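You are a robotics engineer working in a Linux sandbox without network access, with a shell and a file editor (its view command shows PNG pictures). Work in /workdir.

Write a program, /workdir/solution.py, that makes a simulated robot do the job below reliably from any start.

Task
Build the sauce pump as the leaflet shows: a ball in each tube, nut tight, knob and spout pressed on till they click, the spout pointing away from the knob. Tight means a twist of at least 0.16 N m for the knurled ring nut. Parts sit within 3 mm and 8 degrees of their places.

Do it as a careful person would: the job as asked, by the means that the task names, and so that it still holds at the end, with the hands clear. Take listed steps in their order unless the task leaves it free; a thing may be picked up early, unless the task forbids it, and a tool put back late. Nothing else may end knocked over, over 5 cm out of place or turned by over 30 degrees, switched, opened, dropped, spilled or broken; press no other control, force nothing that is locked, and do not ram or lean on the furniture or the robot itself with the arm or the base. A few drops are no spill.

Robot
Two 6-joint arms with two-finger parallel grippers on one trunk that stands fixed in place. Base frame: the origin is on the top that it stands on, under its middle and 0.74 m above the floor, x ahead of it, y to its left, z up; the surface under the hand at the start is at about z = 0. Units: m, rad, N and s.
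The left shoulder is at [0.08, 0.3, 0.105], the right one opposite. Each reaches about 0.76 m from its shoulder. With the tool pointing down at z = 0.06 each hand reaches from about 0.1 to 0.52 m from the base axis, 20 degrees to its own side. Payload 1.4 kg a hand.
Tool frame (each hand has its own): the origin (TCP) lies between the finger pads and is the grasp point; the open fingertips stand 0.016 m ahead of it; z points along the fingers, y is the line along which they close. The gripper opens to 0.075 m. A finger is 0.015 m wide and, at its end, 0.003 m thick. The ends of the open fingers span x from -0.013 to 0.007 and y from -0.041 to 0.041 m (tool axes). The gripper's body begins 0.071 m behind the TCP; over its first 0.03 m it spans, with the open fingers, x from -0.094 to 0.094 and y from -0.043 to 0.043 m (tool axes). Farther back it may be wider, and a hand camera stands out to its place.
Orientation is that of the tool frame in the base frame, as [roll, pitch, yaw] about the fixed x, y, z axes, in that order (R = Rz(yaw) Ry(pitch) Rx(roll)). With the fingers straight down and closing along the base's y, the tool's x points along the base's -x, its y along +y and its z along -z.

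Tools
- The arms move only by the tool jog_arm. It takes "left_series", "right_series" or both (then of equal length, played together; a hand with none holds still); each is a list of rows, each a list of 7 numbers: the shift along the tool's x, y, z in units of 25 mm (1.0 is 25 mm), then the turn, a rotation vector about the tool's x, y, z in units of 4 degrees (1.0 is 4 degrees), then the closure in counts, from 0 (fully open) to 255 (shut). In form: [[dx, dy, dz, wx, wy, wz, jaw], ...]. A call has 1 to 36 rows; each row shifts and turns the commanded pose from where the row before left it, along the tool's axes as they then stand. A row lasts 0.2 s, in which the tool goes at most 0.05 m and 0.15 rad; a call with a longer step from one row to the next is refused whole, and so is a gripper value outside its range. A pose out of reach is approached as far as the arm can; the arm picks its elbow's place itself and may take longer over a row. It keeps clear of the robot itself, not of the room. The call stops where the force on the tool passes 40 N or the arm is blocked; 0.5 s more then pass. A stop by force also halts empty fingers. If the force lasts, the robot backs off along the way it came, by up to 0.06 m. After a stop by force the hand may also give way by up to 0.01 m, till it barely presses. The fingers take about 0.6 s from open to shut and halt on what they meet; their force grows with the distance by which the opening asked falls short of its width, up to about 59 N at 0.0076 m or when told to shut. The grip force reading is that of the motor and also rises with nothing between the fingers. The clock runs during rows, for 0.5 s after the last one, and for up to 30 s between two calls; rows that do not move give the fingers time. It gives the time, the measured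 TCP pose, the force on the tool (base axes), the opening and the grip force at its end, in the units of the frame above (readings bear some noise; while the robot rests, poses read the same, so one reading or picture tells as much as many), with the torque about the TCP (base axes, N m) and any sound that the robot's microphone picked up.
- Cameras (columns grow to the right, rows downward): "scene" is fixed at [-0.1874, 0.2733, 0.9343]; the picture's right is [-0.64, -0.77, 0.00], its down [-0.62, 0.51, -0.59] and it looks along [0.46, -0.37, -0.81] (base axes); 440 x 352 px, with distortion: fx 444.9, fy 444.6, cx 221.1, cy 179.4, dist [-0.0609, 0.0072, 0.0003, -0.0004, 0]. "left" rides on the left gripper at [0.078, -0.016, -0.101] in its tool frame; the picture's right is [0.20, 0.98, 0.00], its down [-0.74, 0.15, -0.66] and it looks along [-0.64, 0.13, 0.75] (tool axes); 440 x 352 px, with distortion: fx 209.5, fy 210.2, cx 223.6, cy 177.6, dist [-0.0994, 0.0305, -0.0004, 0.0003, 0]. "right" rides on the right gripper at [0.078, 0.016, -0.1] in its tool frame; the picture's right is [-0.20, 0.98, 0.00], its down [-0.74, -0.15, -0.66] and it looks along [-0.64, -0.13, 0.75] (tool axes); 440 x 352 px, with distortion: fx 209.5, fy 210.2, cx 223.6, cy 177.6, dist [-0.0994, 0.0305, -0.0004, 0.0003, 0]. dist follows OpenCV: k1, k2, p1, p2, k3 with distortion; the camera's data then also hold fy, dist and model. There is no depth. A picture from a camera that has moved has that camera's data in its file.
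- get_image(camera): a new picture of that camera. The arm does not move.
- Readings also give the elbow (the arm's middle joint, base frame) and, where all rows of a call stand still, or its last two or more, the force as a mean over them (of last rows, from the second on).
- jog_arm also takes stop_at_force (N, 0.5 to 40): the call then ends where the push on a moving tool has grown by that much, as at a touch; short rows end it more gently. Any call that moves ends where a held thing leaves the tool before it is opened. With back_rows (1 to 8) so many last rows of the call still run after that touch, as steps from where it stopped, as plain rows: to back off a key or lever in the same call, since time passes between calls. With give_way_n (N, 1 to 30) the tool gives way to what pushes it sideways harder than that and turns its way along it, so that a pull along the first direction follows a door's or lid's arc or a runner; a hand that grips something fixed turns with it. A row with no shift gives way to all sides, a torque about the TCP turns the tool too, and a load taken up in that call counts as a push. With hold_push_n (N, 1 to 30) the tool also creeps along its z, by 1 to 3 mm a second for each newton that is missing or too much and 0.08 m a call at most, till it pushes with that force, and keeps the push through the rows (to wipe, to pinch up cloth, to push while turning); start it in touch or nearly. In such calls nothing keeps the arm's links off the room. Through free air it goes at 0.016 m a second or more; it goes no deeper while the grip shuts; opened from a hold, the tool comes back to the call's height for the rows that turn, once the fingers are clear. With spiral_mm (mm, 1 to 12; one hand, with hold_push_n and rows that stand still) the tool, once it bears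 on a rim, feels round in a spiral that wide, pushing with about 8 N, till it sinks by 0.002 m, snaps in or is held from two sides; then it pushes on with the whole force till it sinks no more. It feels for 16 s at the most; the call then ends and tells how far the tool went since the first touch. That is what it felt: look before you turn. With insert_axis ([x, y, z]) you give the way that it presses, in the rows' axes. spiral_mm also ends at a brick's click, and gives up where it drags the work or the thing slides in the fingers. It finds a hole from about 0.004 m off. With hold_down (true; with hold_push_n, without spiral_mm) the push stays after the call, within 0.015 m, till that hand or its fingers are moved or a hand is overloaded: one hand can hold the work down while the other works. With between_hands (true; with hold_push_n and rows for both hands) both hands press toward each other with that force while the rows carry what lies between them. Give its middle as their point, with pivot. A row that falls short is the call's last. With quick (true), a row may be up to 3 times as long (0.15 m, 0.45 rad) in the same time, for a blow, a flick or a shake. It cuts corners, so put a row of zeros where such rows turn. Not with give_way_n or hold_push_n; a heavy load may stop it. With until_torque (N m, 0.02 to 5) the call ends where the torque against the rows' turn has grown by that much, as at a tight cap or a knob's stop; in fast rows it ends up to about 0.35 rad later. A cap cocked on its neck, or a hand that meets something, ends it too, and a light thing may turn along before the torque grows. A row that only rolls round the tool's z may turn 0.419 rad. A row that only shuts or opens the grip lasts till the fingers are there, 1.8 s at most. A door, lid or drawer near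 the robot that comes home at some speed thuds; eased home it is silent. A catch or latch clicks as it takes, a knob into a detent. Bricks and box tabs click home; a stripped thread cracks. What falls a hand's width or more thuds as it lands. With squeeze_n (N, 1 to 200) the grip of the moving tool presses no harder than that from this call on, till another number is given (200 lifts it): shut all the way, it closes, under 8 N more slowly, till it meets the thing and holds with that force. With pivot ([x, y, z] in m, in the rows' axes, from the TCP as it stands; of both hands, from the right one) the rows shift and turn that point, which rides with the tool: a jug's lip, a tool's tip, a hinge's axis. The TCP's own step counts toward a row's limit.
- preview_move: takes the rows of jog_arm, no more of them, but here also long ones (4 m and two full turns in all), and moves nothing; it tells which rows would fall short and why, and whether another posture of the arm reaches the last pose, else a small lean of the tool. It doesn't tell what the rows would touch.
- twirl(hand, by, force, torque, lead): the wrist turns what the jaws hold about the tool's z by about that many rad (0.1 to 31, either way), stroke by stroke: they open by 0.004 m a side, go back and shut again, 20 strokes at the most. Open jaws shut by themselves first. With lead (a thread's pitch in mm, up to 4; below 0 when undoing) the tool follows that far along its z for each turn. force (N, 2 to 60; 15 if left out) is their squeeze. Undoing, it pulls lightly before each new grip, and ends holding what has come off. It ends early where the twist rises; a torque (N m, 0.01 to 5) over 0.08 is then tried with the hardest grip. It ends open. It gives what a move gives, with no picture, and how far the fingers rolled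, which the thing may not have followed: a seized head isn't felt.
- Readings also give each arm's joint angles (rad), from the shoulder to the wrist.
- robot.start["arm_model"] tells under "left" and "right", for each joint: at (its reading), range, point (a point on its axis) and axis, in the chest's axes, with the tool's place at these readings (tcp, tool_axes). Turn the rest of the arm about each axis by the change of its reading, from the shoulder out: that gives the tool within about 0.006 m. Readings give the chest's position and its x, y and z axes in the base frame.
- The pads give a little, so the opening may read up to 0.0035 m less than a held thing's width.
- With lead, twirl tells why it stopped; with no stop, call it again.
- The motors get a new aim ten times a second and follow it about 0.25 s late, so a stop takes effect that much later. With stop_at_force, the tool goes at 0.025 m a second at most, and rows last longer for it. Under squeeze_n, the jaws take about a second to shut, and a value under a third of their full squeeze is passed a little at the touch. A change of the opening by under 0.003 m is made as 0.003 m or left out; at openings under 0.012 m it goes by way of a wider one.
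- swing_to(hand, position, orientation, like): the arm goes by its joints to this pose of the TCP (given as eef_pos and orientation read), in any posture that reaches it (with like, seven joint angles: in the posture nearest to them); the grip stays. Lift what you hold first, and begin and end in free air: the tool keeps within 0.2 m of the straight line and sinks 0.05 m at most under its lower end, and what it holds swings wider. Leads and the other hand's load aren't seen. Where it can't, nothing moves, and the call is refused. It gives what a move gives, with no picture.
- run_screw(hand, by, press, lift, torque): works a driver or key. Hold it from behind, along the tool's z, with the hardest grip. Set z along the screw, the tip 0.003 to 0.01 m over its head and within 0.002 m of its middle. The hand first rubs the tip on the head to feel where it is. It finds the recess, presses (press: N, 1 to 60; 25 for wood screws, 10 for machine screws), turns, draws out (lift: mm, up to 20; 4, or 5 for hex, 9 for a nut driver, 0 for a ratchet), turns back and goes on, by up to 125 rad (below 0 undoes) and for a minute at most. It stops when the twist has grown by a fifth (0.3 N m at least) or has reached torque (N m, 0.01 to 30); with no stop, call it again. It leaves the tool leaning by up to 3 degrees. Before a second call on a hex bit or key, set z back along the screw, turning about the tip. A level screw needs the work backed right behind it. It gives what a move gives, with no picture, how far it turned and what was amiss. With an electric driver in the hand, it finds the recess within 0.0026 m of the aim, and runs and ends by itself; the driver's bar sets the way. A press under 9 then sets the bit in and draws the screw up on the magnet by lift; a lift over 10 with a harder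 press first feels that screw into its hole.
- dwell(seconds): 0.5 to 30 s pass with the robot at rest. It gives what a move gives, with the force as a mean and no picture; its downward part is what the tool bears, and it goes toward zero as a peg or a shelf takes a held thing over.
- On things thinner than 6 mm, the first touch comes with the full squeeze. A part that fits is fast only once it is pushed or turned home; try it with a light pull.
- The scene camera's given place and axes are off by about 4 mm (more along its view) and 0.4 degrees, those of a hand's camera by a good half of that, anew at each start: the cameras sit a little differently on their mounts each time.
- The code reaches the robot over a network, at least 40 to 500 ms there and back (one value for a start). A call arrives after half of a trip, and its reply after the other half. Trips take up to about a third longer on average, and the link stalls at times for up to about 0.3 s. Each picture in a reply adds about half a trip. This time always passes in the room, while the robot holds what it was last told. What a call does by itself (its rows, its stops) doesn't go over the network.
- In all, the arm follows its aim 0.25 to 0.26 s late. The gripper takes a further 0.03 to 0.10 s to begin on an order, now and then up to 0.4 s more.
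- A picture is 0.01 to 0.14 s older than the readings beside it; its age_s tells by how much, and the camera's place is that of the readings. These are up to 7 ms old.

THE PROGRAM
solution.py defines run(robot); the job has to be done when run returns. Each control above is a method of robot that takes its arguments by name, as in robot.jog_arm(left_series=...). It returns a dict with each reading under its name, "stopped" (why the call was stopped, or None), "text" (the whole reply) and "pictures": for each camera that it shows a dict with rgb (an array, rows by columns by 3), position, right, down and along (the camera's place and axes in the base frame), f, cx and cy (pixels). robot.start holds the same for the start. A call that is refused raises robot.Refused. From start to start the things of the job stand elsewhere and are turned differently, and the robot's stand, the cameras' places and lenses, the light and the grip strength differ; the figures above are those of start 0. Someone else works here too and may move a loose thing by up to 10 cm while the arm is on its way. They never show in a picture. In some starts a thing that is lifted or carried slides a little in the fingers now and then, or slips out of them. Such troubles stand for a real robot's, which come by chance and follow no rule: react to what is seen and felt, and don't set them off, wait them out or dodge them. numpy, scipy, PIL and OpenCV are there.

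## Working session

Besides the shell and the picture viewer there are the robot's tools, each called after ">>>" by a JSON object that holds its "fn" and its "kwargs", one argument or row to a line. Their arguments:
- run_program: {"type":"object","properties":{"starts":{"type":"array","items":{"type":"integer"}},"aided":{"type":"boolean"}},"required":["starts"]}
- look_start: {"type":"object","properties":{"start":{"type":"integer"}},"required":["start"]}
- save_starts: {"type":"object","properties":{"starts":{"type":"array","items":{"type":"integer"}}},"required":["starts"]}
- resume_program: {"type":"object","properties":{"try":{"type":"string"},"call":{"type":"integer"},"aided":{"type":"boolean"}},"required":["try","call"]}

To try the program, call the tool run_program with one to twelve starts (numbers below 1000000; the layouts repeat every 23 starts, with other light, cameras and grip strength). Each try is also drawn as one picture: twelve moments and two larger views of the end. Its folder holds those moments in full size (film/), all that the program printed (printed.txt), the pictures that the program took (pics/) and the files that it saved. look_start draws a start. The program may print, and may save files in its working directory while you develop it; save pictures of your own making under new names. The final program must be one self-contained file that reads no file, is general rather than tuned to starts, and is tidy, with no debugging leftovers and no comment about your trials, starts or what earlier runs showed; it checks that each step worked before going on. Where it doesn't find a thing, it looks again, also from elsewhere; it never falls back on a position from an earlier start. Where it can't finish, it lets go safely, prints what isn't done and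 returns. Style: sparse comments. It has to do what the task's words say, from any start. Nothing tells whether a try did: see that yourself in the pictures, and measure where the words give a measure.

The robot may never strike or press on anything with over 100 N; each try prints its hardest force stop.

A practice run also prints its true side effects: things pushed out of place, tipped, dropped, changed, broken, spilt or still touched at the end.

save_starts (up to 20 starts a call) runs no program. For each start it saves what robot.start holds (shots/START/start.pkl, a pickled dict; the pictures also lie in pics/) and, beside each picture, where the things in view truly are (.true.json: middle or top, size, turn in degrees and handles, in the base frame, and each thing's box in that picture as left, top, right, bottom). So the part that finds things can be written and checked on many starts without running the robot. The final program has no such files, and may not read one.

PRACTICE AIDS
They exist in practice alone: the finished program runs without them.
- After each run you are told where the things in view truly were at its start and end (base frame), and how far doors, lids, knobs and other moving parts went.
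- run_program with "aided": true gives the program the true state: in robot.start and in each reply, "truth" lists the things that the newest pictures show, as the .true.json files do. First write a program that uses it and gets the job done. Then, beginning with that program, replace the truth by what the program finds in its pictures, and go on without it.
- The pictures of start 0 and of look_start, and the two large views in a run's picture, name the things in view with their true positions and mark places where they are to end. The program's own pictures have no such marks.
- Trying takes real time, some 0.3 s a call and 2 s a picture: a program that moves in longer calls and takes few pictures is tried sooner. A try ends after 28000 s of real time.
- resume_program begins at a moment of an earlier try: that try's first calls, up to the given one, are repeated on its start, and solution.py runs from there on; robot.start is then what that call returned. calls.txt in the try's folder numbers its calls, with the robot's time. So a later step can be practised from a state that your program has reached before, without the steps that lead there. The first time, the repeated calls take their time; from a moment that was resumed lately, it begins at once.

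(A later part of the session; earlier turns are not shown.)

```bash
cd /workdir && cat src/90_job.py
```

```text
# ---------------------------------------------------------------- the job

ANY_WAY = about(2, all_round(24))
# Where the parts' feet come to rest, above that of the body.
BALL_SEAT, SPRING_SEAT, PLUNGER_SEAT, LID_SEAT = 0.016, 0.032, 0.082, CROCK_TOP - CROCK_FLOOR
NUT_START, NUT_SEAT, COLLAR_SEAT, KNOB_SEAT, SPOUT_SEAT = 0.123, 0.114, 0.138, 0.186, 0.113
ROD_TOP = PLUNGER_SEAT + 0.115


class Job(Hands):
    def one(self, kind):
        return self.all_of(kind)[0]

    def loose(self, kind):
        """The one of a kind that is in a hand, or else any that is not built in yet."""
        return max((t for t in self.all_of(kind) if t not in self.built), key=lambda t: t.hand is not None)

    def recover(self, failures):
        """Gets the hands out of whatever they are in, and finds what is missing."""
        for arm in self.arms:
            thing = arm.held
            lost = thing is not None and not self.has_hold(arm)
            if lost:
                place = thing.where()[:3, 3]
                thing.hand = arm.held = None
                self.reset(thing, shift(*place[:2], -1), resting(0))
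            if arm.usable:
                with contextlib.suppress(Trouble):
                    arm.retrace()
            if lost:
                arm.jaw = 0.0
                self.look(arm)
                thing.missed_in = self.views[-1]
        for thing in sorted(self.things, key=lambda t: (t.kind is not CROCK) + RANDOM.random()):
            if thing.missed_in:
                with contextlib.suppress(Trouble if thing.kind is BOARD else ()):
                    self.refind(thing)
                thing.missed_in = None
        for arm in self.arms:
            if arm.held is not None and failures:
                self.park(arm)
                self.check_hold(arm)
                if failures % 3 == 0:
                    self.put_down(arm)

    def refind(self, thing):
        since = thing.missed_in
        with contextlib.suppress(Trouble):
            if thing.T[2, 3] > -0.5 and self.look_over(thing, thing.T):
                return thing.blind_spots.append(since.T[:3, 3])
        riders, before = self.built[1:] if thing.kind is CROCK else [], thing.T
        self.things = [t for t in self.things if t not in riders]
        try:
            self.locate(thing, since, (thing.T[:3, 3], 0.13))
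        finally:
            self.things += riders
        if thing.kind is CROCK:
            thing.T = thing.T @ about(2, np.pi * (before[:3, 0] @ thing.T[:3, 0] < 0))
            for rider in riders:
                self.reset(rider, thing.T @ inv(before) @ rider.T, resting(0.003, 0.03 * (not rider.kind.lathed)))

    def fit_in(self, thing, seat, spare):
        arm, index = self.bring(thing, seat)
        self.release(arm, thing.hold.width + spare)
        self.withdraw(arm)
        self.unsettle()
        return arm, index

    def build_in(self, thing, seat, drop=0.001, spare=0.012):
        """Puts a thing into its seat, where it is to sink by drop once it is let go, and sees that it has."""
        arm, index = self.fit_in(thing, seat, spare)
        turn, votes, seen_at = 0.05 * (not thing.kind.lathed), [], None

        def assume_seated():
            self.reset(thing, over(seat.poses()[index], -drop), [0.0015, 0.0015, 0.001, 0.01, 0.01, turn])

        while len(votes) < 4 and -2 < sum(votes) < 1:
            assume_seated()
            self.built.append(thing)
            try:
                there = self.look_over(thing, thing.T) if votes else self.sight(arm, thing)
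            finally:
                self.built.remove(thing)
            middle = put(thing.T, thing.kind.shape.middle)
            there = self.refit(self.views[-1], [thing], [0.002, 0.002, 0.006, 0.08, 0.08, 3 * turn], middle) or there
            off = gap(over(seat.poses()[index], -drop), thing.T)
            if there is None or off[2] < -0.005:
                votes.append(0)
            elif there and off[2] < 0.006 and size(off[:2]) < 0.007 and lean(thing.T) < 0.1:
                votes.append(1)
            else:
                votes.append(-1)
                seen_at = thing.T if there else seen_at
        if votes[-1] < 1:
            assume_seated()
        if sum(votes) < 0:
            if seen_at is None:
                thing.missed_in = self.views[-1]
            else:
                self.reset(thing, seen_at, np.repeat([0.002, 0.03], 3))
            raise Trouble(f"the {thing.kind.name} is not in its place")
        self.built.append(thing)
        self.unsettle()

    def on_body(self, x, z, entry, turns=ANY_WAY, **options):
        """A seat at x and z of the body, whose fit begins at the height entry."""
        return Seat(self.one(BODY), shift(x, 0, z) @ turns, entry - z, **options)

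    def nut_seat(self):
        z = NUT_START + 0.004
        return self.on_body(BIG_TUBE, z, ROD_TOP - 0.014, clear=ROD_TOP - z, guide=self.one(PLUNGER))

    def spout_seat(self):
        turns = np.radians(np.arange(-130, 131, 10))
        return self.on_body(SMALL_TUBE, SPOUT_SEAT + 0.001, TUBE_TOP, about(2, turns), cost=0.3 * abs(turns))

    def prospect(self, T):
        """What the two hardest parts would cost to put on, if the body stood at T."""
        real, total = self.things, 0.0
        parts = [(self.one(NUT), self.nut_seat, PLUNGER, PLUNGER_SEAT), (self.one(SPOUT), self.spout_seat, KNOB, KNOB_SEAT)]
        self.things = [t for t in real if t.kind in (CROCK, BOARD, LEAFLET)] + [Thing(BODY, T)]
        try:
            for thing, seat, kind, z in parts:
                self.things.append(Thing(kind, T @ shift(BIG_TUBE, 0, z)))
                grasps = Grasps.lying(thing.kind, self.rests_for(thing)[0], lambda P: 0 * P[..., 2])
                total += min([20] + [self.best_place(arm, thing, seat(), grasps, grasps.cost)[0] for arm in self.arms if arm.usable])
        finally:
            self.things = real
        return total

    def body(self):
        crock = self.one(CROCK)
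        self.built[:] = [crock]
        T = shift(z=CROCK_FLOOR) @ about(2, np.array([0, np.pi]))
        costs = 1.5 * np.array([self.prospect(crock.T @ each) for each in T])
        self.build_in(self.one(BODY), Seat(crock, T, 0.025, LID_SEAT, costs - costs.min(), tolerance=0.0012), 0)

    def peer(self, x):
        """Looks straight down into the tube at x of the body. Returns the view, unless something is in the way."""
        mouth, options = put(self.one(BODY).T, np.array([x, 0, TUBE_TOP])), []
        for arm in (each for each in self.arms if each.usable):
            cameras = self.outlooks(arm, mouth[None], 0.15, 0.2, 20000)[1]
            cameras[:, :3, 3] = mouth + np.outer(RANDOM.uniform(0.12, 0.2, len(cameras)), UP)
            uv = arm.first_view.lens(put(inv(cameras), mouth))
            cameras = cameras[(abs(uv - [220, 85]) < [150, 50]).all(1)]
            q = arm.solve(cameras @ inv(arm.eye()))
            q = q[leeway(q) > 0.05]
            q = q[np.argsort(size((q - arm.q) * SWEEP) + RANDOM.uniform(0, 0.05, len(q)))]
            i = self.first_clear(arm, q, 0.015)
            if i is not None:
                options.append((size((q[i] - arm.q) * SWEEP) + arm.parked, arm, q[i]))
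        if options:
            _, arm, q = min(options, key=lambda option: option[0])
            self.park(self.other(arm))
            self.travel(arm, q, settle=True)
            self.sight(arm, self.one(BODY))
            view, eye = self.views[-1], put(inv(self.one(BODY).T), self.views[-1].T[:3, 3])
            if size(eye[:2] - [x, 0]) < 0.008 and view.sees(view.project(mouth + circle(0.012, 0))).all():
                return view

    def tube_holds(self, kind, x):
        """The floor of a tube is far brighter than its wall, till a ball or the spring's coils hide it."""
        big, verdicts = x == BIG_TUBE, []
        for _ in range(4):
            with contextlib.suppress(Trouble):
                view = self.peer(x)
                if view is None:
                    continue

                def brightness(radii, heights, percentile=50):
                    P = np.vstack([circle(r, z, x * 1000) for r, z in grid(radii, heights)]) / 1000
                    return np.percentile(pick(view.rgb, view.project(put(self.one(BODY).T, P))).mean(1), percentile)

                floor = brightness([1, 2.5, 4], [16]) if kind is BALL else brightness([11, 12], [70, 80], 75)
                verdicts.append(floor / brightness([14.8 if big else 7.8], [90, 100, 110]) < (4.0 if big else 2.5))
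                if verdicts[-1] or len(verdicts) == 2:
                    break
        return any(verdicts) or not verdicts

    def drop_in(self, kind, x, z):
        thing = self.loose(kind)
        self.fit_in(thing, self.on_body(x, z, TUBE_TOP, tolerance=0.0013), 0.008)
        self.reset(thing, over(thing.T, -1), resting(0))
        if not self.tube_holds(kind, x):
            thing.missed_in = self.views[-1]
            raise Trouble(f"the {kind.name} is not in its tube")
        self.things.remove(thing)

    def first_ball(self):
        self.drop_in(BALL, BIG_TUBE, TUBE_TOP)

    def second_ball(self):
        self.drop_in(BALL, SMALL_TUBE, TUBE_TOP)

    def spring(self):
        self.drop_in(SPRING, BIG_TUBE, TUBE_TOP - 0.025)

    def plunger(self):
        self.build_in(self.one(PLUNGER), self.on_body(BIG_TUBE, PLUNGER_SEAT + 0.006, TUBE_TOP), 0.006)

    def draw_near(self, lid):
        arm, W = self.way_to_drag(lid)
        G = inv(lid.T) @ W
        self.come_over(arm, lid, W[0] @ shift(z=-0.025), 0.0)
        arm.drive(arm.line(lid.T @ G[0], 0.006))
        down = np.pad(np.ones(len(G) + 4), 5, "linear_ramp")
        path = arm.solve(over(lid.T @ np.pad(G, ((7, 7), (0, 0), (0, 0)), "edge"), -HOOK * down))
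        arm.drive(path, arm.effort(path, -np.outer(8 * down, UP), 0.016 * UP))
        lid.T = shift(*(W[-1] - W[0])[:3, 3]) @ lid.T
        self.withdraw(arm)
        self.look(arm)
        self.locate(lid, self.views[-1], (lid.T[:3, 3], 0.13))

    def lid(self):
        lid = self.one(LID)
        for _ in range(4):
            if lid.hand is None and size(abs(lid.T[:2, 3]) - [0.06, 0.3]) > 0.52 and self.lid_cost(lid, lid.T) > 7:
                self.draw_near(lid)
        self.build_in(lid, self.on_body(0, LID_SEAT + 0.001, TUBE_TOP, np.eye(4)[None], clear=ROD_TOP - LID_SEAT))

    def nut(self):
        self.build_in(self.one(NUT), self.nut_seat(), 0.004)

    def tighten(self):
        nut, body = self.one(NUT), self.one(BODY)

        def stand():
            return shift(*put(body.T, np.array([BIG_TUBE, 0, TUBE_TOP]))[:2], nut.T[2, 3])

        for span in (90, 45):
            arm, _, G = self.round_grip(nut, stand(), -np.radians(span))
            if arm:
                break
        else:
            raise Trouble("no hand can turn the nut")
        self.come_over(arm, nut, stand() @ G[0] @ shift(z=-0.025), 0.068)
        firm = 0
        for _ in range(1800 // span):
            self.touch_up(arm, nut, lambda: stand() @ G[0], 0.0015)
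            try:
                arm.set_jaw(0, 30)
                if abs(arm.width - 0.046) > 0.004:
                    raise Trouble("the fingers missed the nut")
                tight, done = self.stroke(arm, arm.solve(stand() @ G), 0.2 * firm)
            finally:
                arm.trail = []
                arm.set_jaw(0.068)
                self.unsettle()
                self.loosen([nut], [0, 0, 0.001, 0, 0, 0])
            firm = firm + 1 if tight else 0
            if firm == 2:
                break
            arm.drive(arm.solve(stand() @ G[done::-2]))
        self.withdraw(arm)
        self.sight(arm, nut)
        if firm < 2 or nut.T[2, 3] - body.T[2, 3] > (NUT_START + NUT_SEAT) / 2:
            raise Trouble("the nut does not come down tight")

    def collar(self):
        z = COLLAR_SEAT + 0.013 * sum(t.kind is COLLAR for t in self.built)
        self.build_in(self.loose(COLLAR), self.on_body(BIG_TUBE, z + 0.003, ROD_TOP, guide=self.one(PLUNGER)), 0.003, 0.01)

    def hush(self):
        for arm in self.arms:
            arm.heard = ""

    def knob(self):
        self.hush()
        self.build_in(self.one(KNOB), self.on_body(BIG_TUBE, KNOB_SEAT + 0.001, ROD_TOP, guide=self.one(PLUNGER)))

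    def spout(self):
        self.hush()
        self.build_in(self.one(SPOUT), self.spout_seat(), spare=0.01)

    def inspect(self, thing):
        """Sees from above which way a thing points that may have swung round on its post."""
        for turn in (0.2, 0.3, 0.6, 1.5):
            self.loosen([thing], [0, 0, 0.001, 0, 0, turn])
            if self.look_over(thing, thing.T) or self.observe(self.views[-1], [thing], 5).get(thing):
                if self.P[(self.slots[thing][5],) * 2] < 0.03 ** 2:
                    return
        raise Trouble(f"the {thing.kind.name} is not to be seen in its place")

    def swing(self, thing, angle):
        """Pushes the spout's pipe round by about this angle, or by as much of it as a hand can."""

        def stand():
            return shift(*thing.T[:3, 3]) @ about(2, yaw(thing.T))

        for part in (1, 0.5, 0.25):
            arm, G = self.round_push(thing, stand(), part * angle)
            if arm:
                break
        else:
            raise Trouble(f"no hand can swing the {thing.kind.name} round")
        self.come_over(arm, thing, stand() @ G[0] @ shift(z=-0.025), 0.0)
        self.touch_up(arm, thing, lambda: stand() @ G[0], 0.002)
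        arm.drive(arm.solve(stand() @ G[1:]), shake=1.0)
        thing.T = thing.T @ about(2, part * angle)
        self.withdraw(arm)
        self.unsettle()

    def push_home(self, thing):
        """Turns a thing that sits loosely on its post to the way the body points, if it has a way, and presses it on."""
        has_way = not thing.kind.lathed

        def lack():
            return has_way * float(yaw(inv(thing.where()) @ self.one(BODY).T))

        def stand():
            return shift(*thing.T[:3, 3]) @ about(2, has_way * yaw(thing.T))

        for _ in range(8):
            if has_way:
                self.inspect(thing)
            if self.clicked():
                if abs(lack()) > np.radians(8):
                    raise Spoilt(f"the {thing.kind.name} has clicked on askew")
                return
            arm, hold, G = self.round_grip(thing, stand(), lack()) if abs(lack()) < 0.4 else (None, None, None)
            if arm is None and abs(lack()) < 0.05:
                raise Trouble(f"no hand can grip the {thing.kind.name} in its place")
            if arm is None:
                self.swing(thing, lack())
                continue
            self.come_over(arm, thing, stand() @ G[0] @ shift(z=-0.025), hold.width + 0.02)
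            self.touch_up(arm, thing, lambda: stand() @ G[0], 0.0015)
            try:
                self.grip(arm, thing, inv(thing.T) @ stand() @ G[0], hold)
                for _ in range(3):
                    if abs(lack()) > 0.025:
                        self.swivel(arm, lack())
                        self.unsettle()
                        self.look(arm)
                        self.follow_pump()
                if abs(lack()) < 0.06:
                    self.press(arm)
            finally:
                self.release(arm, hold.width + 0.02)
                self.withdraw(arm)
                self.unsettle()
        raise Trouble(f"the {thing.kind.name} does not click on as it should")

    def clear_hands(self):
        for arm in self.arms:
            if arm.held is not None:
                self.put_down(arm)
            self.park(arm)

    def steps(self):
        return [("finding the parts", self.survey), ("body in the crock", self.body),
                ("ball in the big tube", self.first_ball), ("ball in the small tube", self.second_ball),
                ("spring", self.spring), ("plunger", self.plunger), ("lid", self.lid), ("nut on", self.nut),
                ("nut tight", self.tighten), ("first collar", self.collar), ("second collar", self.collar),
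                ("knob on", self.knob), ("knob clicked", lambda: self.push_home(self.one(KNOB))),
                ("spout on", self.spout), ("spout turned and clicked", lambda: self.push_home(self.one(SPOUT))),
                ("hands clear", self.clear_hands)]

    def attempt(self, step, times=12):
        """Tries a step till it works, shunning postures that have failed. Returns what went wrong if it never does."""
        for arm in self.arms:
            arm.mishaps = []
        for failures in range(times):
            self.intent = None
            try:
                self.recover(failures)
                return step()
            except Spoilt as error:
                return error
            except Exception as error:
                trouble = error
                if self.intent:
                    self.intent[0].mishaps.append(self.intent[1])
        return trouble


def run(robot):
    job = Job(robot)
    steps = job.steps()
    for k, (_, step) in enumerate(steps):
        trouble = job.attempt(step)
        if trouble:
            print(f"Stopped: {trouble}. Not done: {', '.join(name for name, _ in steps[k:-1]) or 'hands clear'}.")
            for thing in job.things:
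                thing.missed_in = None
            job.attempt(job.clear_hands, 3)
            return
    print("The pump is built.")
```

```bash
cd /workdir && cat dev/p_main.py && cat dev/pl.py && cat dev/lg.sh && cat dev/log.py | head -80
```

```text
class Over(BaseException): pass
def run(robot):
    job=start_dev(robot,RESUME[0] if RESUME else None);rec=Job.recover
    def guard(f):
        def g(*a):
            if _R.t>3600: raise Over
            try: return f(*a)
            except Exception as e:
                say('TROUBLE',e if isinstance(e,Trouble) else ''.join(_tb.format_exc().splitlines(True)[-9:]));dump(job,f'trouble{_R.n}.pkl');notes.append(f'{k}:{str(e)[4:44]}');raise
        return g
    Job.recover=guard(rec);notes=[]
    try:
        for k,(name,step) in enumerate(job.steps()):
            if RESUME and k<RESUME[1]: continue
            dump(job,f'state{k}.pkl');say('==== STEP',k,name)
            if job.attempt(guard(step),8): print('failed',name);break
            say('truth',truth_line())
            if k==0: say('things',[t.kind.name+_nm(t.T) for t in job.things])
    except Over: print('over',name)
    print('cpu',round(_time.process_time()),'calls',_R.n,notes[:8])
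"""offline dry run of the job with the truth in place of pictures"""
from rp import *
from fake import Fake
import sys,time,traceback
class J(Job):
    def look(s,arm,focus=None): s.views.append(None);return True
    def sight(s,arm,t): s.views.append(None);return True
    def grip(s,arm,thing,G,hold):
        arm.jaw=255*(1-hold.width/OPEN);arm.width=hold.width;thing.lay,thing.hand,thing.hold,thing.contact,arm.held=thing.T,arm,hold,np.zeros(3),thing;thing.T=inv(G)
    def tube_holds(s,*a): return True
    def refit(s,*a,**k): return False
    def hush(s): s.arms[0].heard=''
    def press(s,arm): s.arms[0].heard='snap'
    def inspect(s,t): pass
    def stroke(s,arm,path,tw):
        s.ns=getattr(s,'ns',0)+1;arm.drive(path)
        if s.ns==2: s.one(NUT).T=over(s.one(NUT).T,-.009)
        return s.ns>1,len(path)-1
    def round_grip(s,thing,c,turn):
        arm,h,G=Job.round_grip(s,thing,c,turn);s.note.append(f"R{np.degrees(turn):.0f}"+(f"{arm.name[0]}{180-np.degrees(lean(G[0])):.0f}{'FP'[thing.kind.turning.index(h)]*h.flat}" if arm else 'x'));return arm,h,G
    def round_push(s,thing,c,turn):
        arm,G=Job.round_push(s,thing,c,turn);s.note.append(f"P{np.degrees(turn):.0f}"+(f"{arm.name[0]}{180-np.degrees(lean(G[0])):.0f}" if arm else 'x'));return arm,G
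    def locate(s,*a): pass
    def way_to_drag(s,lid):
        arm,W=Job.way_to_drag(s,lid);s.note.append(f"D{arm.name[0]}{180-np.degrees(lean(W[0])):.0f}{put(inv(lid.T)@W[0],.016*UP).round(3)}{arm.solve(W[0]).round(2)}");return arm,W
    def has_hold(s,arm): return True
    def height(s,*a): return 0
    def touch_up(s,arm,thing,goal,tol): arm.drive(arm.line(goal()))
    def plan(s,thing,seat):
        r=Job.plan(s,thing,seat)
        if thing.hand is None: s.note.append(f"{r[0].name[0]}{180-np.degrees(lean(r[4].poses()[r[5]]@r[1])):.0f}"+('' if r[4] is seat else '~'))
        return r
def setup(n):
    j=J(Fake(n));j.rim=ConvexHull([[-.05,-.8],[.75,-.8],[.75,.55],[-.05,.55]]).equations;j.note=[]
    for a in j.arms: a.first_view=View(j.robot.start['pictures'][a.name],a,[]);a.usable=True;a.errors[:]=0;a.sag=lambda q:0;a.drive=(lambda a:lambda path,*x,**k:(setattr(a,'goal',np.atleast_2d(path)[-1]),setattr(a,'q',a.goal)))(a);a.set_jaw=(lambda a:lambda o,s=None:(setattr(a,'width',o if s is None else .046),setattr(a,'jaw',255*(1-o/OPEN))))(a);a.aim_known=True
    tr=alltruth(n)
    try: tr=tr+[o for o in pickle.load(open('/workdir/dev/extra.pkl','rb'))[n%23] if not any(p['name']==o['name'] and size(np.subtract(p['centre'],o['centre']))<.004 for p in tr)]
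    except Exception: pass
    for o in tr:
        k=KINDS.get(o['name'])
        if k is None: continue
        T=tpose(o)
        if k is BALL: T=shift(*o['centre'][:2],.01*(o['centre'][2]>.012))
        elif o['tilt']>3:
            R=about(2,np.radians(o['yaw']))@about(*((1,np.radians(o['tilt'])) if k is not SPOUT or o['tilt']<60 else (0,np.radians(o['tilt']))))
            T=shift(*(o['centre']-put(R,k.shape.middle)))@R;T=over(T,max(0,-put(T,k.corners)[:,2].min()))
        j.add(k,T,resting(.001))
    if not j.all_of(LEAFLET): j.add(LEAFLET,shift(.637,-.093)@about(2,np.radians(-75)),resting(.001))
    return j
if __name__=='__main__':
  for n in map(int,sys.argv[1:]):
    j=setup(n);t0=time.time();out=[]
    for name,step in j.steps()[1:]:
        j.note=[]
        try: step()
        except Trouble as e:
            j.note.append('!'+str(e)[4:])
            for a in j.arms:
                if a.held: j.things.remove(a.held);a.held=None
                a.goal=a.q=j.stance(a,0);a.parked=True
        except (ValueError,IndexError) as e: j.note.append('?'+(str(e)[:30] if 'empty' not in str(e) else ''))
        out.append(name[:3]+':'+','.join(j.note))
    print(n,' '.join(out),round(time.time()-t0),flush=True)
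#!/bin/bash
# lg.sh run [from-pattern] [width]
awk -v p="${2:-STEP 1}" '$0~p{f=1} f' /workdir/runs/$1/dev.txt | sed -E 's/ +/ /g; s/ = None//; s/\[ /[/g; s/ \]/]/g' | cut -d' ' -f2,5- | cut -c1-${3:-150}

import pickle as _pk, time as _time, traceback as _tb, os as _os
np.set_printoptions(precision=3,suppress=True,linewidth=200)
class Logged:
    def __init__(s,robot):
        s.r=robot; s.start=robot.start; s.Refused=robot.Refused; s.f=open('log.pkl','wb'); s.n=0; s.t=0; s.truth={}; s.put('start',{},robot.start)
    def put(s,n,a,r):
        s.t=r.get('time',s.t)
        if r.get('pictures') and r.get('truth') is not None: s.last=r['truth']
        r=dict(r); r['pictures']={k:{**p,'rgb':cv2.imencode('.png',np.asarray(p['rgb'],np.uint8)[:(400 if k=='scene' else ROWS)])[1]} for k,p in (r.get('pictures') or {}).items()}
        _pk.dump((n,a,r),s.f); s.f.flush()
    def __getattr__(s,n):
        def f(**a):
            r=getattr(s.r,n)(**a); s.n+=1; s.put(n,a,r); return r
        return f
KINDS={'sauce crock':CROCK,'pump body':BODY,'plunger':PLUNGER,'pump lid':LID,'knurled ring nut':NUT,'portion collar':COLLAR,'pump knob':KNOB,'valve ball':BALL,'parts board':BOARD,'leaflet':LEAFLET,'pump spring':SPRING,'pump spout':SPOUT}
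def tpose(o): return shift(*o['centre'][:2],o['foot_top_z'][0])@about(2,np.radians(o['yaw']))
def _named():
    D={k:v for k,v in globals().items() if isinstance(v,(type,Kind,Shape))}
    for k,v in list(D.items()):
        if isinstance(v,Kind):
            D[k+'.shape']=v.shape
            for i,h in enumerate([*v.holds,*v.turning]): D[f'{k}.h{i}']=h
    for k in ('FINGERS','STOUT_FINGERS'):
        for i,h in enumerate(globals()[k]): D[f'{k}{i}']=h
    return D
def dump(job,path):
    ids={id(v):k for k,v in _named().items() if not(isinstance(v,type) and v.__module__!=Kind.__module__)};ids[id(job.robot)]='robot'
    class P(_pk.Pickler):
        def persistent_id(s,o): return ids.get(id(o))
    views,job.views=job.views,job.views[-2:]
    with open(path,'wb') as f: P(f).dump(job)
    job.views=views
def undump(path,robot):
    D=_named();D['robot']=robot
    class U(_pk.Unpickler):
        def persistent_load(s,k): return D[k]
    return U(open(path,'rb')).load()
```

```bash
cd /workdir && cat src/85_hands.py
```

```text
# ---------------------------------------------------------------- handling things

TIPS = np.array([[0.006, 0, 0.016], [-0.009, 0, 0.016], [-0.02, 0, 0]])
FLANKS = np.array([[-0.096, 0, -0.054], [0.097, 0, -0.09]])  # the ends of the fingers' webs, and the camera
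HOVER, HOOK = 0.05, 0.012
HOPS = np.array([(0, 0), (0, 0), (2.2, 0), (-2.2, 0), (0, 2), (0, -2), (4.2, 0), (-4.2, 0)]) / 1000
WIGGLES = [(0.0015, 0, 0, 2), (0.0025, 0, 0.1, 3), (0.001, 0.07, 0, 4), (0.003, 0.1, 0.1, 4)]  # radius, tilt, twist, push
TIGHT = 0.36  # N m at the wrist; well over what is asked, since the reading is rough


class Seat:
    """Where a part is to go: poses in the frame of a base thing, each with a cost.

    It comes down from `clear` above them and meets a close fit at `entry`, round the top of `guide` if there is one.
    """

    def __init__(self, base, T, entry, clear=None, cost=0.0, guide=None, tolerance=0.0008):
        self.tolerance, self.aside = tolerance, np.zeros(2)
        self.base, self.T, self.entry, self.clear, self.guide = base, T, entry, clear or entry, guide
        self.cost = cost + np.zeros(len(T))

    def poses(self):
        return self.T if self.base is None else self.base.T @ self.T


class Grasps:
    """Ways to grip a kind: the tool's poses in its frame, the holds and the costs."""

    def __init__(self, T, holds, cost):
        self.T, self.holds, self.cost = T, holds, cost
        self.widths, self.weak = np.array([hold.width for hold in holds]), np.array([hold.weak for hold in holds], bool)

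    @classmethod
    def lying(cls, kind, T, ground):
        """The grasps of a thing at T; ground gives the height of what is under given points."""
        rows = []
        for hold in kind.holds:
            frame = T @ hold.frame
            level = np.arctan2(-frame[2, 1], -frame[2, 0]) if abs(frame[2, 2]) < 0.97 and not hold.flat else 0.0
            a = grid(level + all_round(2 if hold.flat else 24), np.radians(np.arange(-150, 151, 5 if hold.flat else 7.5)))
            G = about(2, a[:, 0]) @ about(1, np.pi + a[:, 1]) @ shift(hold.aside)
            W = frame @ G
            down = np.maximum(-W[:, 2, 2], 0.1)
            tips = put(W, np.vstack([TIPS + [0, y * (hold.width / 2 + 0.003), 0] for y in (-1, 1)]))
            depth = np.maximum((ground(tips).max(1) + 0.001 - put(W, TIPS)[..., 2].min(1)) / down, hold.deepest)
            depth = np.maximum(depth, (-hold.below - put(G, TIPS)[..., 2].min(1)) / np.maximum(-G[:, 2, 2], 0.3))
            swing = (np.cross(put(T, kind.shape.middle) - frame[:3, 3], UP) * W[:, :3, 1]).sum(1)
            cost = hold.cost + 1.5 * (1 - down) + 4 * abs(W[:, 2, 1]) + 150 * kind.mass * abs(swing) + (depth / 0.012) ** 4
            flanks = put(W @ shift(z=-depth), FLANKS)[..., 2].min(1) - 0.045 * abs(W[:, 2, 1])
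            good = (down > 0.45) & (abs(W[:, 2, 1]) < 0.55) & (depth < 0.0135) & (flanks > 0.004)
            rows.append(((hold.frame @ G @ shift(z=-depth))[good], np.full(good.sum(), hold), cost[good]))
        return cls(*(np.concatenate(part) for part in zip(*rows)))


def strain(arm, poses, least=0.05):
    """A cost for the arm's taking all of these poses of the tool, and its joint readings at them."""
    q = np.array([arm.solve(T, exact=False) for T in poses])
    room, fold = leeway(q).min(0), (q[0, ..., 4] - np.pi / 2) ** 2
    cost = 0.06 / np.maximum(room, 0.01) + 0.5 * (fold + fold ** 2) + 0.4 * q[0, ..., 1].clip(0) ** 2
    cost = cost + 3 * np.maximum(poses[0][..., 2, :3] @ arm.mount[:3, 2] + 0.4, 0)  # a level view tells little
    for mishap in arm.mishaps:
        cost = cost + 1.5 * np.exp(-(size(q[1] - mishap) / 0.5) ** 2)
    return np.where(room > least, cost, np.inf), q


def over(T, height):
    return shift(z=height) @ T


class Planner(Scout):
    """Chooses the arm, the grasp and the place."""

    def pick_costs(self, arm, thing, T, grasps, check=True):
        """The cost of each grasp of the thing if it lay at T, and the opening that it leaves room for."""
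        W = T[..., None, :, :] @ grasps.T
        cost, q = strain(arm, [W, W @ shift(z=-HOVER), over(W, 0.03)])
        cost, opening = cost + grasps.cost, np.zeros(cost.shape)
        if check:
            clearance, best = self.obstacles(arm, {thing: T}, parked=True), np.full(len(cost), np.inf)
            for spare, risk in ((0.02, 0), (0.012, 0.7), (0.007, 2)):
                i = np.flatnonzero(np.isfinite(cost) & (best > 0.3 + risk))
                if len(i):
                    exact, wide = arm.solve(W[i]), grasps.widths[i] + spare
                    room = np.minimum(clearance(exact, wide, tips=0.008), clearance((exact + q[1, i]) / 2, wide, tips=0.008))
                    tight = np.where(room > -0.001, 0.01 / np.maximum(room + 0.002, 0.001) - 0.85 + risk, np.inf)
                    opening[i], best[i] = np.where(tight < best[i], wide, opening[i]), np.minimum(best[i], tight)
            cost = cost + best
        return cost, opening

    def seat_costs(self, arm, thing, seat, grasps, least=0.06):
        """The cost of each pose of a seat with each grasp, and a function that adds to it for want of room."""
        W = seat.poses()[:, None] @ grasps.T
        cost, q = strain(arm, [W, over(W, seat.clear + 0.012)], least)
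        cost = cost + seat.cost[:, None] + 1.5 * (1 + W[..., 2, 2]) + np.where(grasps.weak & (seat.base is not None), np.inf, 0)
        clearance = self.obstacles(arm, {thing: None}, parked=True)

        def checked(m, g):
            room = clearance(arm.solve(over(W[m, g], 0.003)), grasps.widths[g] + 0.008, tips=0.008)
            room = np.minimum(room, clearance(q[1, m, g], grasps.widths[g]))
            return np.where(room > 0, cost[m, g] + 0.002 / np.maximum(room, 0.001), np.inf)

        return cost, checked

    def best_place(self, arm, thing, seat, grasps, extra, least=0.06):
        """The cheapest pair of a seat's pose and a grasp that leaves the hand clear: cost and both indices."""
        cost, checked = self.seat_costs(arm, thing, seat, grasps, least)
        total, best = cost + extra, (np.inf, 0, 0)
        order = np.argsort(total.ravel())[:min(np.isfinite(total).sum(), 1500)]
        for first in range(0, len(order), 60):
            m, g = np.unravel_index(order[first:first + 60], total.shape)
            if total[m[0], g[0]] > best[0] - 0.1:
                break
            value = checked(m, g) + extra[g]
            best = min(best, (value.min(), m[value.argmin()], g[value.argmin()]))
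        return best

    def rests_for(self, thing):
        """The rests in which a thing can be set down: the one that it had, and else standing."""
        kind, T = thing.kind, thing.T if thing.hand is None else thing.lay
        if not kind.lathed:
            T = kind.rests[(kind.rests[:, 2, :3] @ T[2, :3]).argmax()]
        rests = [T] if kind is SPOUT else [np.eye(4)] + [T] * bool(T[2, 2] < 0.6)
        return [shift(*-put(T, kind.shape.middle)[:2], -put(T, kind.corners)[:, 2].min()) @ T for T in rests]

    def spare_places(self, thing, T):
        """Free places on the table for a thing in the rest T."""
        spots = RANDOM.uniform([0.16, -0.55, 0], [0.64, 0.45, 0], (1500, 3))
        M = pose(spots) @ about(2, RANDOM.uniform(0, 2 * np.pi, len(spots))) @ T
        taken = cKDTree(np.vstack([put(t.where(), t.kind.points)[:, :2] for t in self.things if t is not thing]
                                  + [circle(0.1, 0, x, y)[:, :2] for x, y in ((0, 0), (0.06, 0.3), (0.06, -0.3))]))
        P = put(M, thing.kind.corners)
        room = taken.query(P[..., :2], distance_upper_bound=0.07)[0].clip(0, 0.07).min(1)
        room = np.minimum(room, taken.query(spots[:, :2])[0] - 0.7 * size(P - spots[:, None])[..., :2].min(1))
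        good = np.flatnonzero((room > 0.02) & self.on_table(P).all(1) & (self.before_wall(spots) > 0.22))[:150]
        return Seat(None, M[good], 0, 0.02, 0.03 / room[good], tolerance=0.002)

    def seating(self, arm, thing, seat, grasps):
        """For each grasp, about the least that it costs to take the thing into its seat."""
        cost, checked = self.seat_costs(arm, thing, seat, grasps)
        least = np.full(len(grasps.T), np.inf)
        for m in np.argsort(cost, 0)[:8]:
            g = np.flatnonzero(cost[m, np.arange(len(m))] < least - 0.5)
            if len(g):
                least[g] = np.minimum(least[g], checked(m[g], g))
        return least

    def plan(self, thing, seat):
        """The next leg of the cheapest way into the seat: arm, grasp, hold, opening, seat and the index of its pose."""
        arms = [arm for arm in self.arms if arm.usable]
        if thing.hand is None:
            grasps, least = Grasps.lying(thing.kind, thing.T, self.ground), 0.06
            picks = {arm: self.pick_costs(arm, thing, thing.T, grasps) for arm in arms}
        else:
            grasps, least = Grasps(inv(thing.T)[None], [thing.hold], 0), 0.015
            picks = {thing.hand: (np.zeros(1), np.zeros(1))}

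        def leg(to):
            places = [(*self.best_place(arm, thing, to, grasps, cost, least), arm) for arm, (cost, _) in picks.items()]
            cost, m, g, arm = min(places, key=lambda place: place[0])
            return cost, arm, grasps.T[g], grasps.holds[g], picks[arm][1][g], to, m

        options = [leg(seat)]
        for rest in self.rests_for(thing) if options[0][0] > (6 if thing.hand is None else 20) else []:
            spare, again = self.spare_places(thing, rest), Grasps.lying(thing.kind, rest, lambda P: 0 * P[..., 2])
            ends, own, tried = {arm: self.seating(arm, thing, seat, again) for arm in arms}, spare.cost + 0.5, set()

            def onward(T, check):
                costs = [self.pick_costs(arm, thing, T, again, check)[0] + end for arm, end in ends.items()]
                return np.min(costs, (0, -1), initial=40)

            spare.cost = own + onward(spare.T, False)
            for _ in range(6):
                option = leg(spare)
                if option[-1] in tried or not np.isfinite(option[0]):
                    break
                tried.add(option[-1])
                spare.cost[option[-1]] = own[option[-1]] + onward(spare.T[option[-1]], True) - 0.5
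            options.append(leg(spare))
        best = min(options, key=lambda option: option[0])
        if not np.isfinite(best[0]):
            thing.missed_in = self.views[-1] if thing.hand is None else None
            raise Trouble(f"no hand can take the {thing.kind.name} to its place")
        return best[1:]

    def best_way(self, thing, W, cost, opening):
        """The best of the ways W for a hand to come to a thing and move it: its cost, the arm and its index."""
        best = np.inf, None, None
        for arm in (each for each in self.arms if each.usable):
            with_it, without = (self.obstacles(arm, moved, parked=True) for moved in ({}, {thing: None}))
            effort, q = strain(arm, [W, W @ shift(z=-0.025)])
            total = np.where((abs(np.diff(q[0], axis=1)) < 0.5).all((1, 2)), effort.mean(1) + cost, np.inf)
            i = np.argsort(total)[:min(np.isfinite(total).sum(), 400)]
            if len(i):
                near = np.minimum(*(with_it(arm.solve(T), opening) for T in (W[i, 0], W[i, 0] @ shift(z=-0.025))))
                for k, room in list(zip(i[near > 0.002], near[near > 0.002]))[:60]:
                    room = min(room, without(arm.solve(W[k]), opening).min())
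                    if room > 0.002 and total[k] + 0.008 / room < best[0]:
                        best = total[k] + 0.008 / room, arm, k
        return best

    def round_grip(self, thing, stand, angle):
        """The best arm, hold and tool's poses in the frame stand, to grip an upright thing and turn it by this angle."""
        options = []
        for hold in thing.kind.turning:
            a = grid(all_round(2 if hold.flat else 48), np.radians(np.arange(-60, 61, 6)),
                     np.radians(np.arange(-24, 25, 8) if hold.flat else [0]))
            G = hold.frame @ about(0, a[:, 2]) @ about(2, a[:, 0]) @ about(1, np.pi + a[:, 1]) @ shift(hold.aside, 0, -hold.deepest)
            pads = np.vstack([(FINGER_BALLS[:, :3] + [0, hold.width / 2, 0]) * [1, y, 1] for y in (-1, 1)])
            free = (cKDTree(thing.kind.points).query(put(G, pads))[0] - np.tile(FINGER_BALLS[:, 3], 2)).min(1) > -0.0008
            G = about(2, np.linspace(0, angle, int(abs(angle) / 0.13) + 1)) @ G[free, None]
            cost, arm, k = self.best_way(thing, stand @ G, abs(a[free]) @ [0, 3, 5] + hold.cost, hold.width + 0.02)
            options += [(cost, arm, hold, G[k])] if arm else []
        return min(options, key=lambda option: option[0], default=(0, None, None, None))[1:]

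    def round_push(self, thing, stand, angle):
        """The best arm and tool's poses in the frame stand, to swing the spout's pipe round with the shut fingers."""
        a = grid(all_round(12), np.radians([15, 30, 45]), all_round(12), [0, 0.6])
        turns = np.linspace(-0.5 * np.sign(angle), angle - 0.25 * np.sign(angle), int(abs(angle) / 0.08) + 5)
        tips = pose(put(about(2, turns), np.array([0.05, 0, 0.056])))
        leans = about(2, a[:, :1] + a[:, 3:] * turns) @ (about(1, np.pi + a[:, 1]) @ about(2, a[:, 2]))[:, None]
        G = tips @ leans @ shift(z=-0.016)
        _, arm, k = self.best_way(thing, stand @ G, 3 * a[:, 1], 0.0)
        return arm, G[k]

    def lid_cost(self, lid, T):
        """How hard the lid would be to grip if it lay at T."""
        grasps = Grasps.lying(lid.kind, T, self.ground)
        cost = min(self.pick_costs(arm, lid, T, grasps)[0].min(initial=10) for arm in self.arms if arm.usable)
        return cost + 20 * max(size(abs(T[:2, 3]) - [0.06, 0.3]) - 0.55, 0)

    def way_to_drag(self, lid):
        """The best arm and tool's poses, just above the lid, to hook the shut fingertips into a hole and drag it."""
        a = grid(LID_HOLES, [-0.3, 0.3], [-0.3, -0.15, 0, 0.15, 0.3], np.radians(np.arange(27, 58, 5)), all_round(12))
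        holes = put(lid.T, a[:, :1] * [1, 0, 0]) - [0.003, 0, 0]
        headings = about(2, np.arctan2(holes[:, 1] - a[:, 1], holes[:, 0] - 0.06) + a[:, 2])
        leans = headings @ about(1, np.pi - a[:, 3]) @ about(2, a[:, 4])
        lowest = put(leans, TIPS)[np.arange(len(a)), put(leans, TIPS)[..., 2].argmin(1)]
        starts = pose(holes - lowest + HOOK * UP) @ leans
        taken = cKDTree(np.vstack([put(t.T, t.kind.points)[:, :2] for t in self.things if t is not lid]))
        crock, options = self.all_of(CROCK)[0].T[:3, 3], []
        for move in np.vstack([circle(far, 0)[::2] for far in (0.04, 0.07, 0.1)]):
            steps = pose(np.linspace(0, 1, 15)[:, None] * move)
            end = steps[-1] @ lid.T
            if move[0] < 0 and taken.query(put(steps[7::7] @ lid.T, lid.kind.hull)[..., :2])[0].min() > 0.015:
                options.append((self.lid_cost(lid, end) - 15 * min(abs(end[1, 3] - crock[1]), 0.2), move, steps))
        for _, move, steps in sorted(options, key=lambda option: option[0]):
            W = steps @ starts[:, None]
            _, arm, k = self.best_way(lid, W, 2 * a[:, 3] - 20 * (holes - lid.T[:3, 3]) @ unit(move), 0.0)
            if arm:
                return arm, W[k]
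        raise Trouble("the lid is out of reach")


class Hands(Planner):
    """Picks things up and puts them into their seats."""

    def __init__(self, robot):
        super().__init__(robot)
        self.intent = None  # the arm and the posture that the latest move to some work was meant for

    def sight(self, arm, thing):
        """Makes sure that a thing is where it is thought to be, give or take a little."""
        there, view, turns = self.look(arm, thing), self.views[-1], thing.kind is not BALL
        if thing.hand is not None:
            spans = [0.004, 0, 0.004, 0.03 * turns, 0.15 * turns, 0.05 * turns]
            there = self.refit(view, [thing], spans, thing.contact, 0.13, 0.011) or there
            return there is False and turns and self.find_swung(view, thing) or there
        return thing in self.built and self.follow_pump() or there

    def find_swung(self, view, thing):
        """Finds a held thing again that has swung far round between the pads."""
        before, pads = thing.T, shift(*thing.contact)
        for angle in (0.3, -0.3, 0.55, -0.55, 0.8, -0.8, 1.05, -1.05):
            thing.T = pads @ about(1, angle) @ inv(pads) @ before
            if self.refit(view, [thing], [0.005, 0, 0.005, 0.1, 0.15, 0.1], thing.contact, 0.2, 0.015):
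                return True
        thing.T = before
        return False

    def follow_pump(self):
        """Tells whether the newest view shows that the crock has been pushed, and keeps up with it."""
        pushed = self.refit(self.views[-1], self.pump(), [0.007, 0.007, 0, 0, 0, 0.12], margin=0.05)
        if pushed:
            self.built[0].missed_in = None
        return pushed

    def unsettle(self):
        """Allows for the crock having been pushed a little, with all that is in it."""
        self.loosen(self.pump(), [0.001, 0.001, 0, 0, 0, 0.015])
        for thing in self.pump()[1:]:
            self.loosen([thing], [0.0004, 0.0004, 0.0002, 0.004, 0.004, 0.006 * (not thing.kind.lathed)])
        for thing in self.pump()[2:]:
            for x in LID_HOLES if thing.kind is LID else [0]:
                self.tie(thing, put(thing.T, np.array([x, 0, 0])), self.built[1])

    def tie(self, thing, P, body, play=0.0012):
        """Makes use of the point P of a thing being on the axis of one of the body's tubes."""
        x, _, z = put(inv(body.T), P)
        Q = put(body.T, np.array([BIG_TUBE if x < 0 else SMALL_TUBE, 0, z]))
        A = lever(P - thing.T[:3, 3]) @ self.slopes(thing) - lever(Q - body.T[:3, 3]) @ self.slopes(body)
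        self.update(A[:2], np.eye(2) / play ** 2, (Q - P)[:2] / play ** 2)

    def watch(self, place):
        """Stops the work if a thing is missing that may now be in the way at this place."""
        for thing in self.things:
            if thing.missed_in and size((thing.T[:3, 3] - place)[:2]) < 0.25:
                raise Trouble(f"the {thing.kind.name} has moved")

    def go_to(self, arm, T):
        self.park(self.other(arm))
        self.intent = arm, arm.solve(T)
        self.travel(arm, self.intent[1])

    def come_over(self, arm, thing, T, opening):
        arm.jaw, planned = 255 * (1 - opening / OPEN), thing.T
        self.go_to(arm, T)
        if not self.sight(arm, thing) and thing not in self.built:
            thing.miss(self.views[-1])
        self.watch(planned[:3, 3])
        if size(gap(planned, thing.T)[:3]) > 0.008:
            raise Trouble(f"the {thing.kind.name} is not quite where it was")

    def pick(self, arm, thing, G, hold, opening):
        self.come_over(arm, thing, thing.T @ G @ shift(z=-HOVER), opening)
        if self.obstacles(arm)(arm.solve(thing.T @ G)[None], opening, tips=0.008)[0] < -0.002:
            raise Trouble(f"there is no room to grip the {thing.kind.name}")
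        self.touch_up(arm, thing, lambda: thing.T @ G @ shift(z=-0.022), 0.002)
        self.touch_up(arm, thing, lambda: thing.T @ G, 0.0013)
        posts = np.vstack([put(t.T, t.kind.points) for t in self.built]) - thing.T[:3, 3]
        self.grip(arm, thing, G, hold)
        for board in self.all_of(BOARD):
            self.loosen([board], np.multiply(resting(0.001, 0.006), size(board.T[:3, 3] - thing.lay[:3, 3]) < 0.17))
        arm.trail = []
        arm.drive(arm.line(over(arm.frames(arm.goal)[3], posts[size(posts[:, :2]) < 0.015, 2].max(initial=0.02) + 0.01), 0.008))
        arm.trail = []
        self.check_hold(arm)

    def touch_up(self, arm, thing, goal, tolerance):
        """Goes to a pose near the thing, till a look from there agrees."""
        for _ in range(3):
            arm.reach(goal(), tolerance)
            if thing.hand is None:
                self.look(arm, thing)
                thing.missed_in = None
            else:
                self.check_hold(arm)
            self.watch(arm.tool()[:3, 3])
            if size(gap(arm.tool(), goal())[:3]) < 1.4 * tolerance:
                break

    def grip(self, arm, thing, G, hold):
        tool = arm.tool()
        arm.set_jaw(0, thing.kind.squeeze)
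        if abs(arm.width - hold.width + 0.0015) > 0.004:
            self.release(arm, hold.width + 0.02)
            thing.missed_in = self.views[-1]
            raise Trouble(f"the fingers missed the {thing.kind.name}")
        meant = inv(G) @ hold.frame
        T = nudge(meant, gap(meant, inv(tool) @ thing.T @ hold.frame) * [1, 0, 1, 0, 1, 0]) @ inv(hold.frame)
        thing.lay, thing.hand, thing.hold, thing.contact, arm.held = thing.T, arm, hold, meant[:3, 3], thing
        droop = 0.01 + 0.3 * thing.kind.mass * (thing not in self.built)
        spans = [0.0012, 0.0003, 0.0012] + [0 if thing.kind is BALL else turn for turn in (droop, droop + 0.02, droop)]
        self.reset(thing, T, spans, thing.contact)

    def has_hold(self, arm):
        return arm.width > max(arm.held.hold.width - 0.007, 0.0006)

    def check_hold(self, arm):
        if not self.has_hold(arm):
            raise Trouble(f"the {arm.held.kind.name} has slipped out")
        self.sight(arm, arm.held)

    def release(self, arm, opening):
        thing = arm.held
        if thing is not None:
            T, thing.hand, arm.held = thing.where(), None, None
            self.reset(thing, T, np.repeat([0.002, 0.03 * (thing.kind is not BALL)], 3))
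            arm.bias = arm.bias / 2
        arm.set_jaw(opening)

    def withdraw(self, arm, far=HOVER):
        """Backs the open hand off along its fingers, as far as the arm can."""
        start = arm.frames(arm.goal)[3]
        path = arm.solve(start @ shift(z=-np.arange(0.01, far + 0.005, 0.01)))
        path = path[np.cumprod(leeway(path) > 0) > 0]
        if len(path):
            arm.drive(path)
        arm.trail = []

    def aligned(self, arm, seat, index, height):
        """The tool's pose that has the held thing so high over its seat."""
        thing, T = arm.held, seat.poses()[index]
        if seat.guide is not None:
            top = put(seat.guide.T, 2 * seat.guide.kind.shape.middle)
            T = shift(*(top - T[:3, 3])[:2] * np.clip(height / seat.entry, 0, 1)) @ T
        return shift(*seat.aside, height) @ T @ inv(thing.T)

    def check_seat(self, arm, seat, index):
        """Looks at the held thing and at what it goes into. Tells whether the view shows that it is there."""
        self.check_hold(arm)
        planned = seat.poses()[index]
        if seat.base is not None and self.follow_pump() and size(gap(planned, seat.poses()[index])[:3]) > 0.012:
            raise Trouble("the crock is not quite where it was")
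        self.watch(planned[:3, 3])
        return seat.base is None or self.share(self.views[-1], self.pump())[0] > 0.22

    def lower(self, arm, seat, index):
        """Brings the held thing over its seat, feels it into the fit and lets it down."""
        seat.aside, crock = np.zeros(2), self.built[0]
        for last in (False, True):
            self.go_to(arm, self.aligned(arm, seat, index, seat.clear + 0.012))
            if self.check_seat(arm, seat, index) or last:
                break
            self.look_over(crock, crock.T)
            self.follow_pump()
            self.watch(crock.T[:3, 3])
        if seat.clear > seat.entry + 0.01:
            self.touch_up(arm, arm.held, lambda: self.aligned(arm, seat, index, seat.clear + 0.006), 0.002)
        for hop in HOPS:
            seat.aside = about(2, yaw(arm.tool()))[:2, :2] @ hop
            self.touch_up(arm, arm.held, lambda: self.aligned(arm, seat, index, seat.entry + 0.005), seat.tolerance)
            if self.sink(arm, seat, index, max(seat.entry - 0.007, 0), 0.003) and self.sink(arm, seat, index, 0, 0.006):
                return
            arm.drive(arm.line(self.aligned(arm, seat, index, seat.entry + 0.008), 0.005), shake=1.0)
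            self.unsettle()
            self.check_seat(arm, seat, index)
        raise Trouble(f"the {arm.held.kind.name} does not go in")

    def height(self, arm, seat, index):
        return arm.held.where()[2, 3] - seat.poses()[index][2, 3]

    def sink(self, arm, seat, index, to, slack):
        """Lets the held thing down to a height over its seat, and wiggles it where it catches."""
        for wiggle in WIGGLES + [None]:
            left = self.height(arm, seat, index)
            while left > to + 0.001:
                heights = np.linspace(left, max(to, left - 0.016), 7)[1:]
                arm.drive(arm.solve(np.array([self.aligned(arm, seat, index, h) for h in heights])), shake=1.5)
                left = self.height(arm, seat, index)
                if heights[-1] == to or left > heights[-1] + 0.007:
                    break
            if left < to + slack or (not seat.entry and left < 0.006):
                return True
            if wiggle and seat.entry:
                self.wiggle(arm, self.aligned(arm, seat, index, left - 0.001), *wiggle)
        return False

    def wiggle(self, arm, T, radius, tilt, twist, push):
        """Circles, rocks and twists the held thing about its foot under a light push, till it drops."""
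        foot, height = shift(*put(T @ arm.held.T, 0.006 * UP)), arm.held.where()[2, 3]
        a, swell = np.linspace(0, 3 * np.pi, 18), np.sin(np.linspace(0.3, np.pi, 18)) ** 0.5
        ring, small = swell * [np.cos(a), np.sin(a)], min((0.06 / arm.held.kind.shape.radius) ** 2, 1)
        x = np.c_[radius * ring.T, 0 * a, small * tilt * ring.T, small * twist * swell * np.sin(a * 4 / 3)]
        path = arm.solve(nudge(foot, x) @ inv(foot) @ T)
        for part in np.array_split(path[leeway(path) > -0.03], 2):
            if len(part) and arm.held.where()[2, 3] > height - 0.007:
                arm.drive(part, arm.effort(part, -push * UP, arm.held.T[:3, 3]), shake=1.5)

    def bring(self, thing, seat):
        """Takes a thing to its seat, by way of the table if it needs another grip, and keeps hold of it there."""
        for _ in range(8):
            arm, G, hold, opening, to, index = self.plan(thing, seat)
            if thing.hand is None:
                self.pick(arm, thing, G, hold, opening)
                continue
            self.lower(arm, to, index)
            if to is seat:
                return arm, index
            self.leave(arm)
            self.watch(thing.T[:3, 3])
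        raise Trouble(f"the {thing.kind.name} does not come into a good grip")

    def put_down(self, arm):
        thing = arm.held
        grasp = Grasps(inv(thing.T)[None], [thing.hold], 0)
        for fall, rest in itertools.product((0, 0.004, 0.008, 0.015), self.rests_for(thing)[::-1]):
            spare = self.spare_places(thing, over(rest, fall))
            cost, index, _ = self.best_place(arm, thing, spare, grasp, np.zeros(1), 0.015)
            if np.isfinite(cost):
                self.lower(arm, spare, index)
                return self.leave(arm)
        raise Trouble(f"there is no room for the {thing.kind.name}")

    def leave(self, arm):
        """Lets go of a thing that has been set on the table."""
        thing = arm.held
        self.release(arm, thing.hold.width + 0.02)
        self.withdraw(arm)
        self.rest(thing, over(thing.T, -put(thing.T, thing.kind.corners)[:, 2].min()), 0.003)
        if not self.sight(arm, thing):
            thing.miss(self.views[-1])

    def swivel(self, arm, angle):
        """Turns the held thing about its upright axis."""
        axis, turns = shift(*arm.held.where()[:3, 3]), np.linspace(0, angle, int(abs(angle) / 0.07) + 2)[1:]
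        path = arm.solve(axis @ about(2, turns) @ inv(axis) @ arm.frames(arm.goal)[3])
        if (leeway(path) < -0.02).any():
            raise Trouble(f"the {arm.name} arm does not reach")
        arm.drive(path, shake=1.0)

    def stroke(self, arm, path, twist):
        """Turns along the path, pressing lightly, till the twist is high. Tells whether it was, and how far it got."""
        lead, done, width = arm.effort(path, -5 * UP, np.zeros(3)), 0, arm.width
        while done < len(path) - 1 and twist <= TIGHT and arm.width > width - 0.002:
            part = slice(done + 1, done + (2 if twist > 0.18 else 4))
            arm.drive(path[part], lead[part])
            done += len(path[part])
            twist = STIFFNESS[5] * (-arm.side * (arm.aim - lead[done] - arm.q)[5] - FRICTION[5])
        arm.drive(arm.q)
        return twist > TIGHT, done

    def clicked(self):
        return any(sound in arm.heard for arm in self.arms for sound in ("snap", "click"))

    def press(self, arm):
        """Pushes the held thing straight down, ever harder, till it clicks."""
        start, point, force = arm.frames(arm.goal)[3], arm.held.T[:3, 3], 0
        while force < 38 and not self.clicked():
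            force += 3
            path = arm.solve(over(start, np.full(4, put(arm.tool(), point)[2] - put(start, point)[2])))
            arm.drive(path, arm.effort(path, -force * UP, point), shake=1.0)
        path = np.linspace(arm.goal, arm.solve(over(start, -0.002)), 6)
        arm.drive(path, arm.effort(path, np.outer(np.linspace(-force, 0, 6), UP), point))
```

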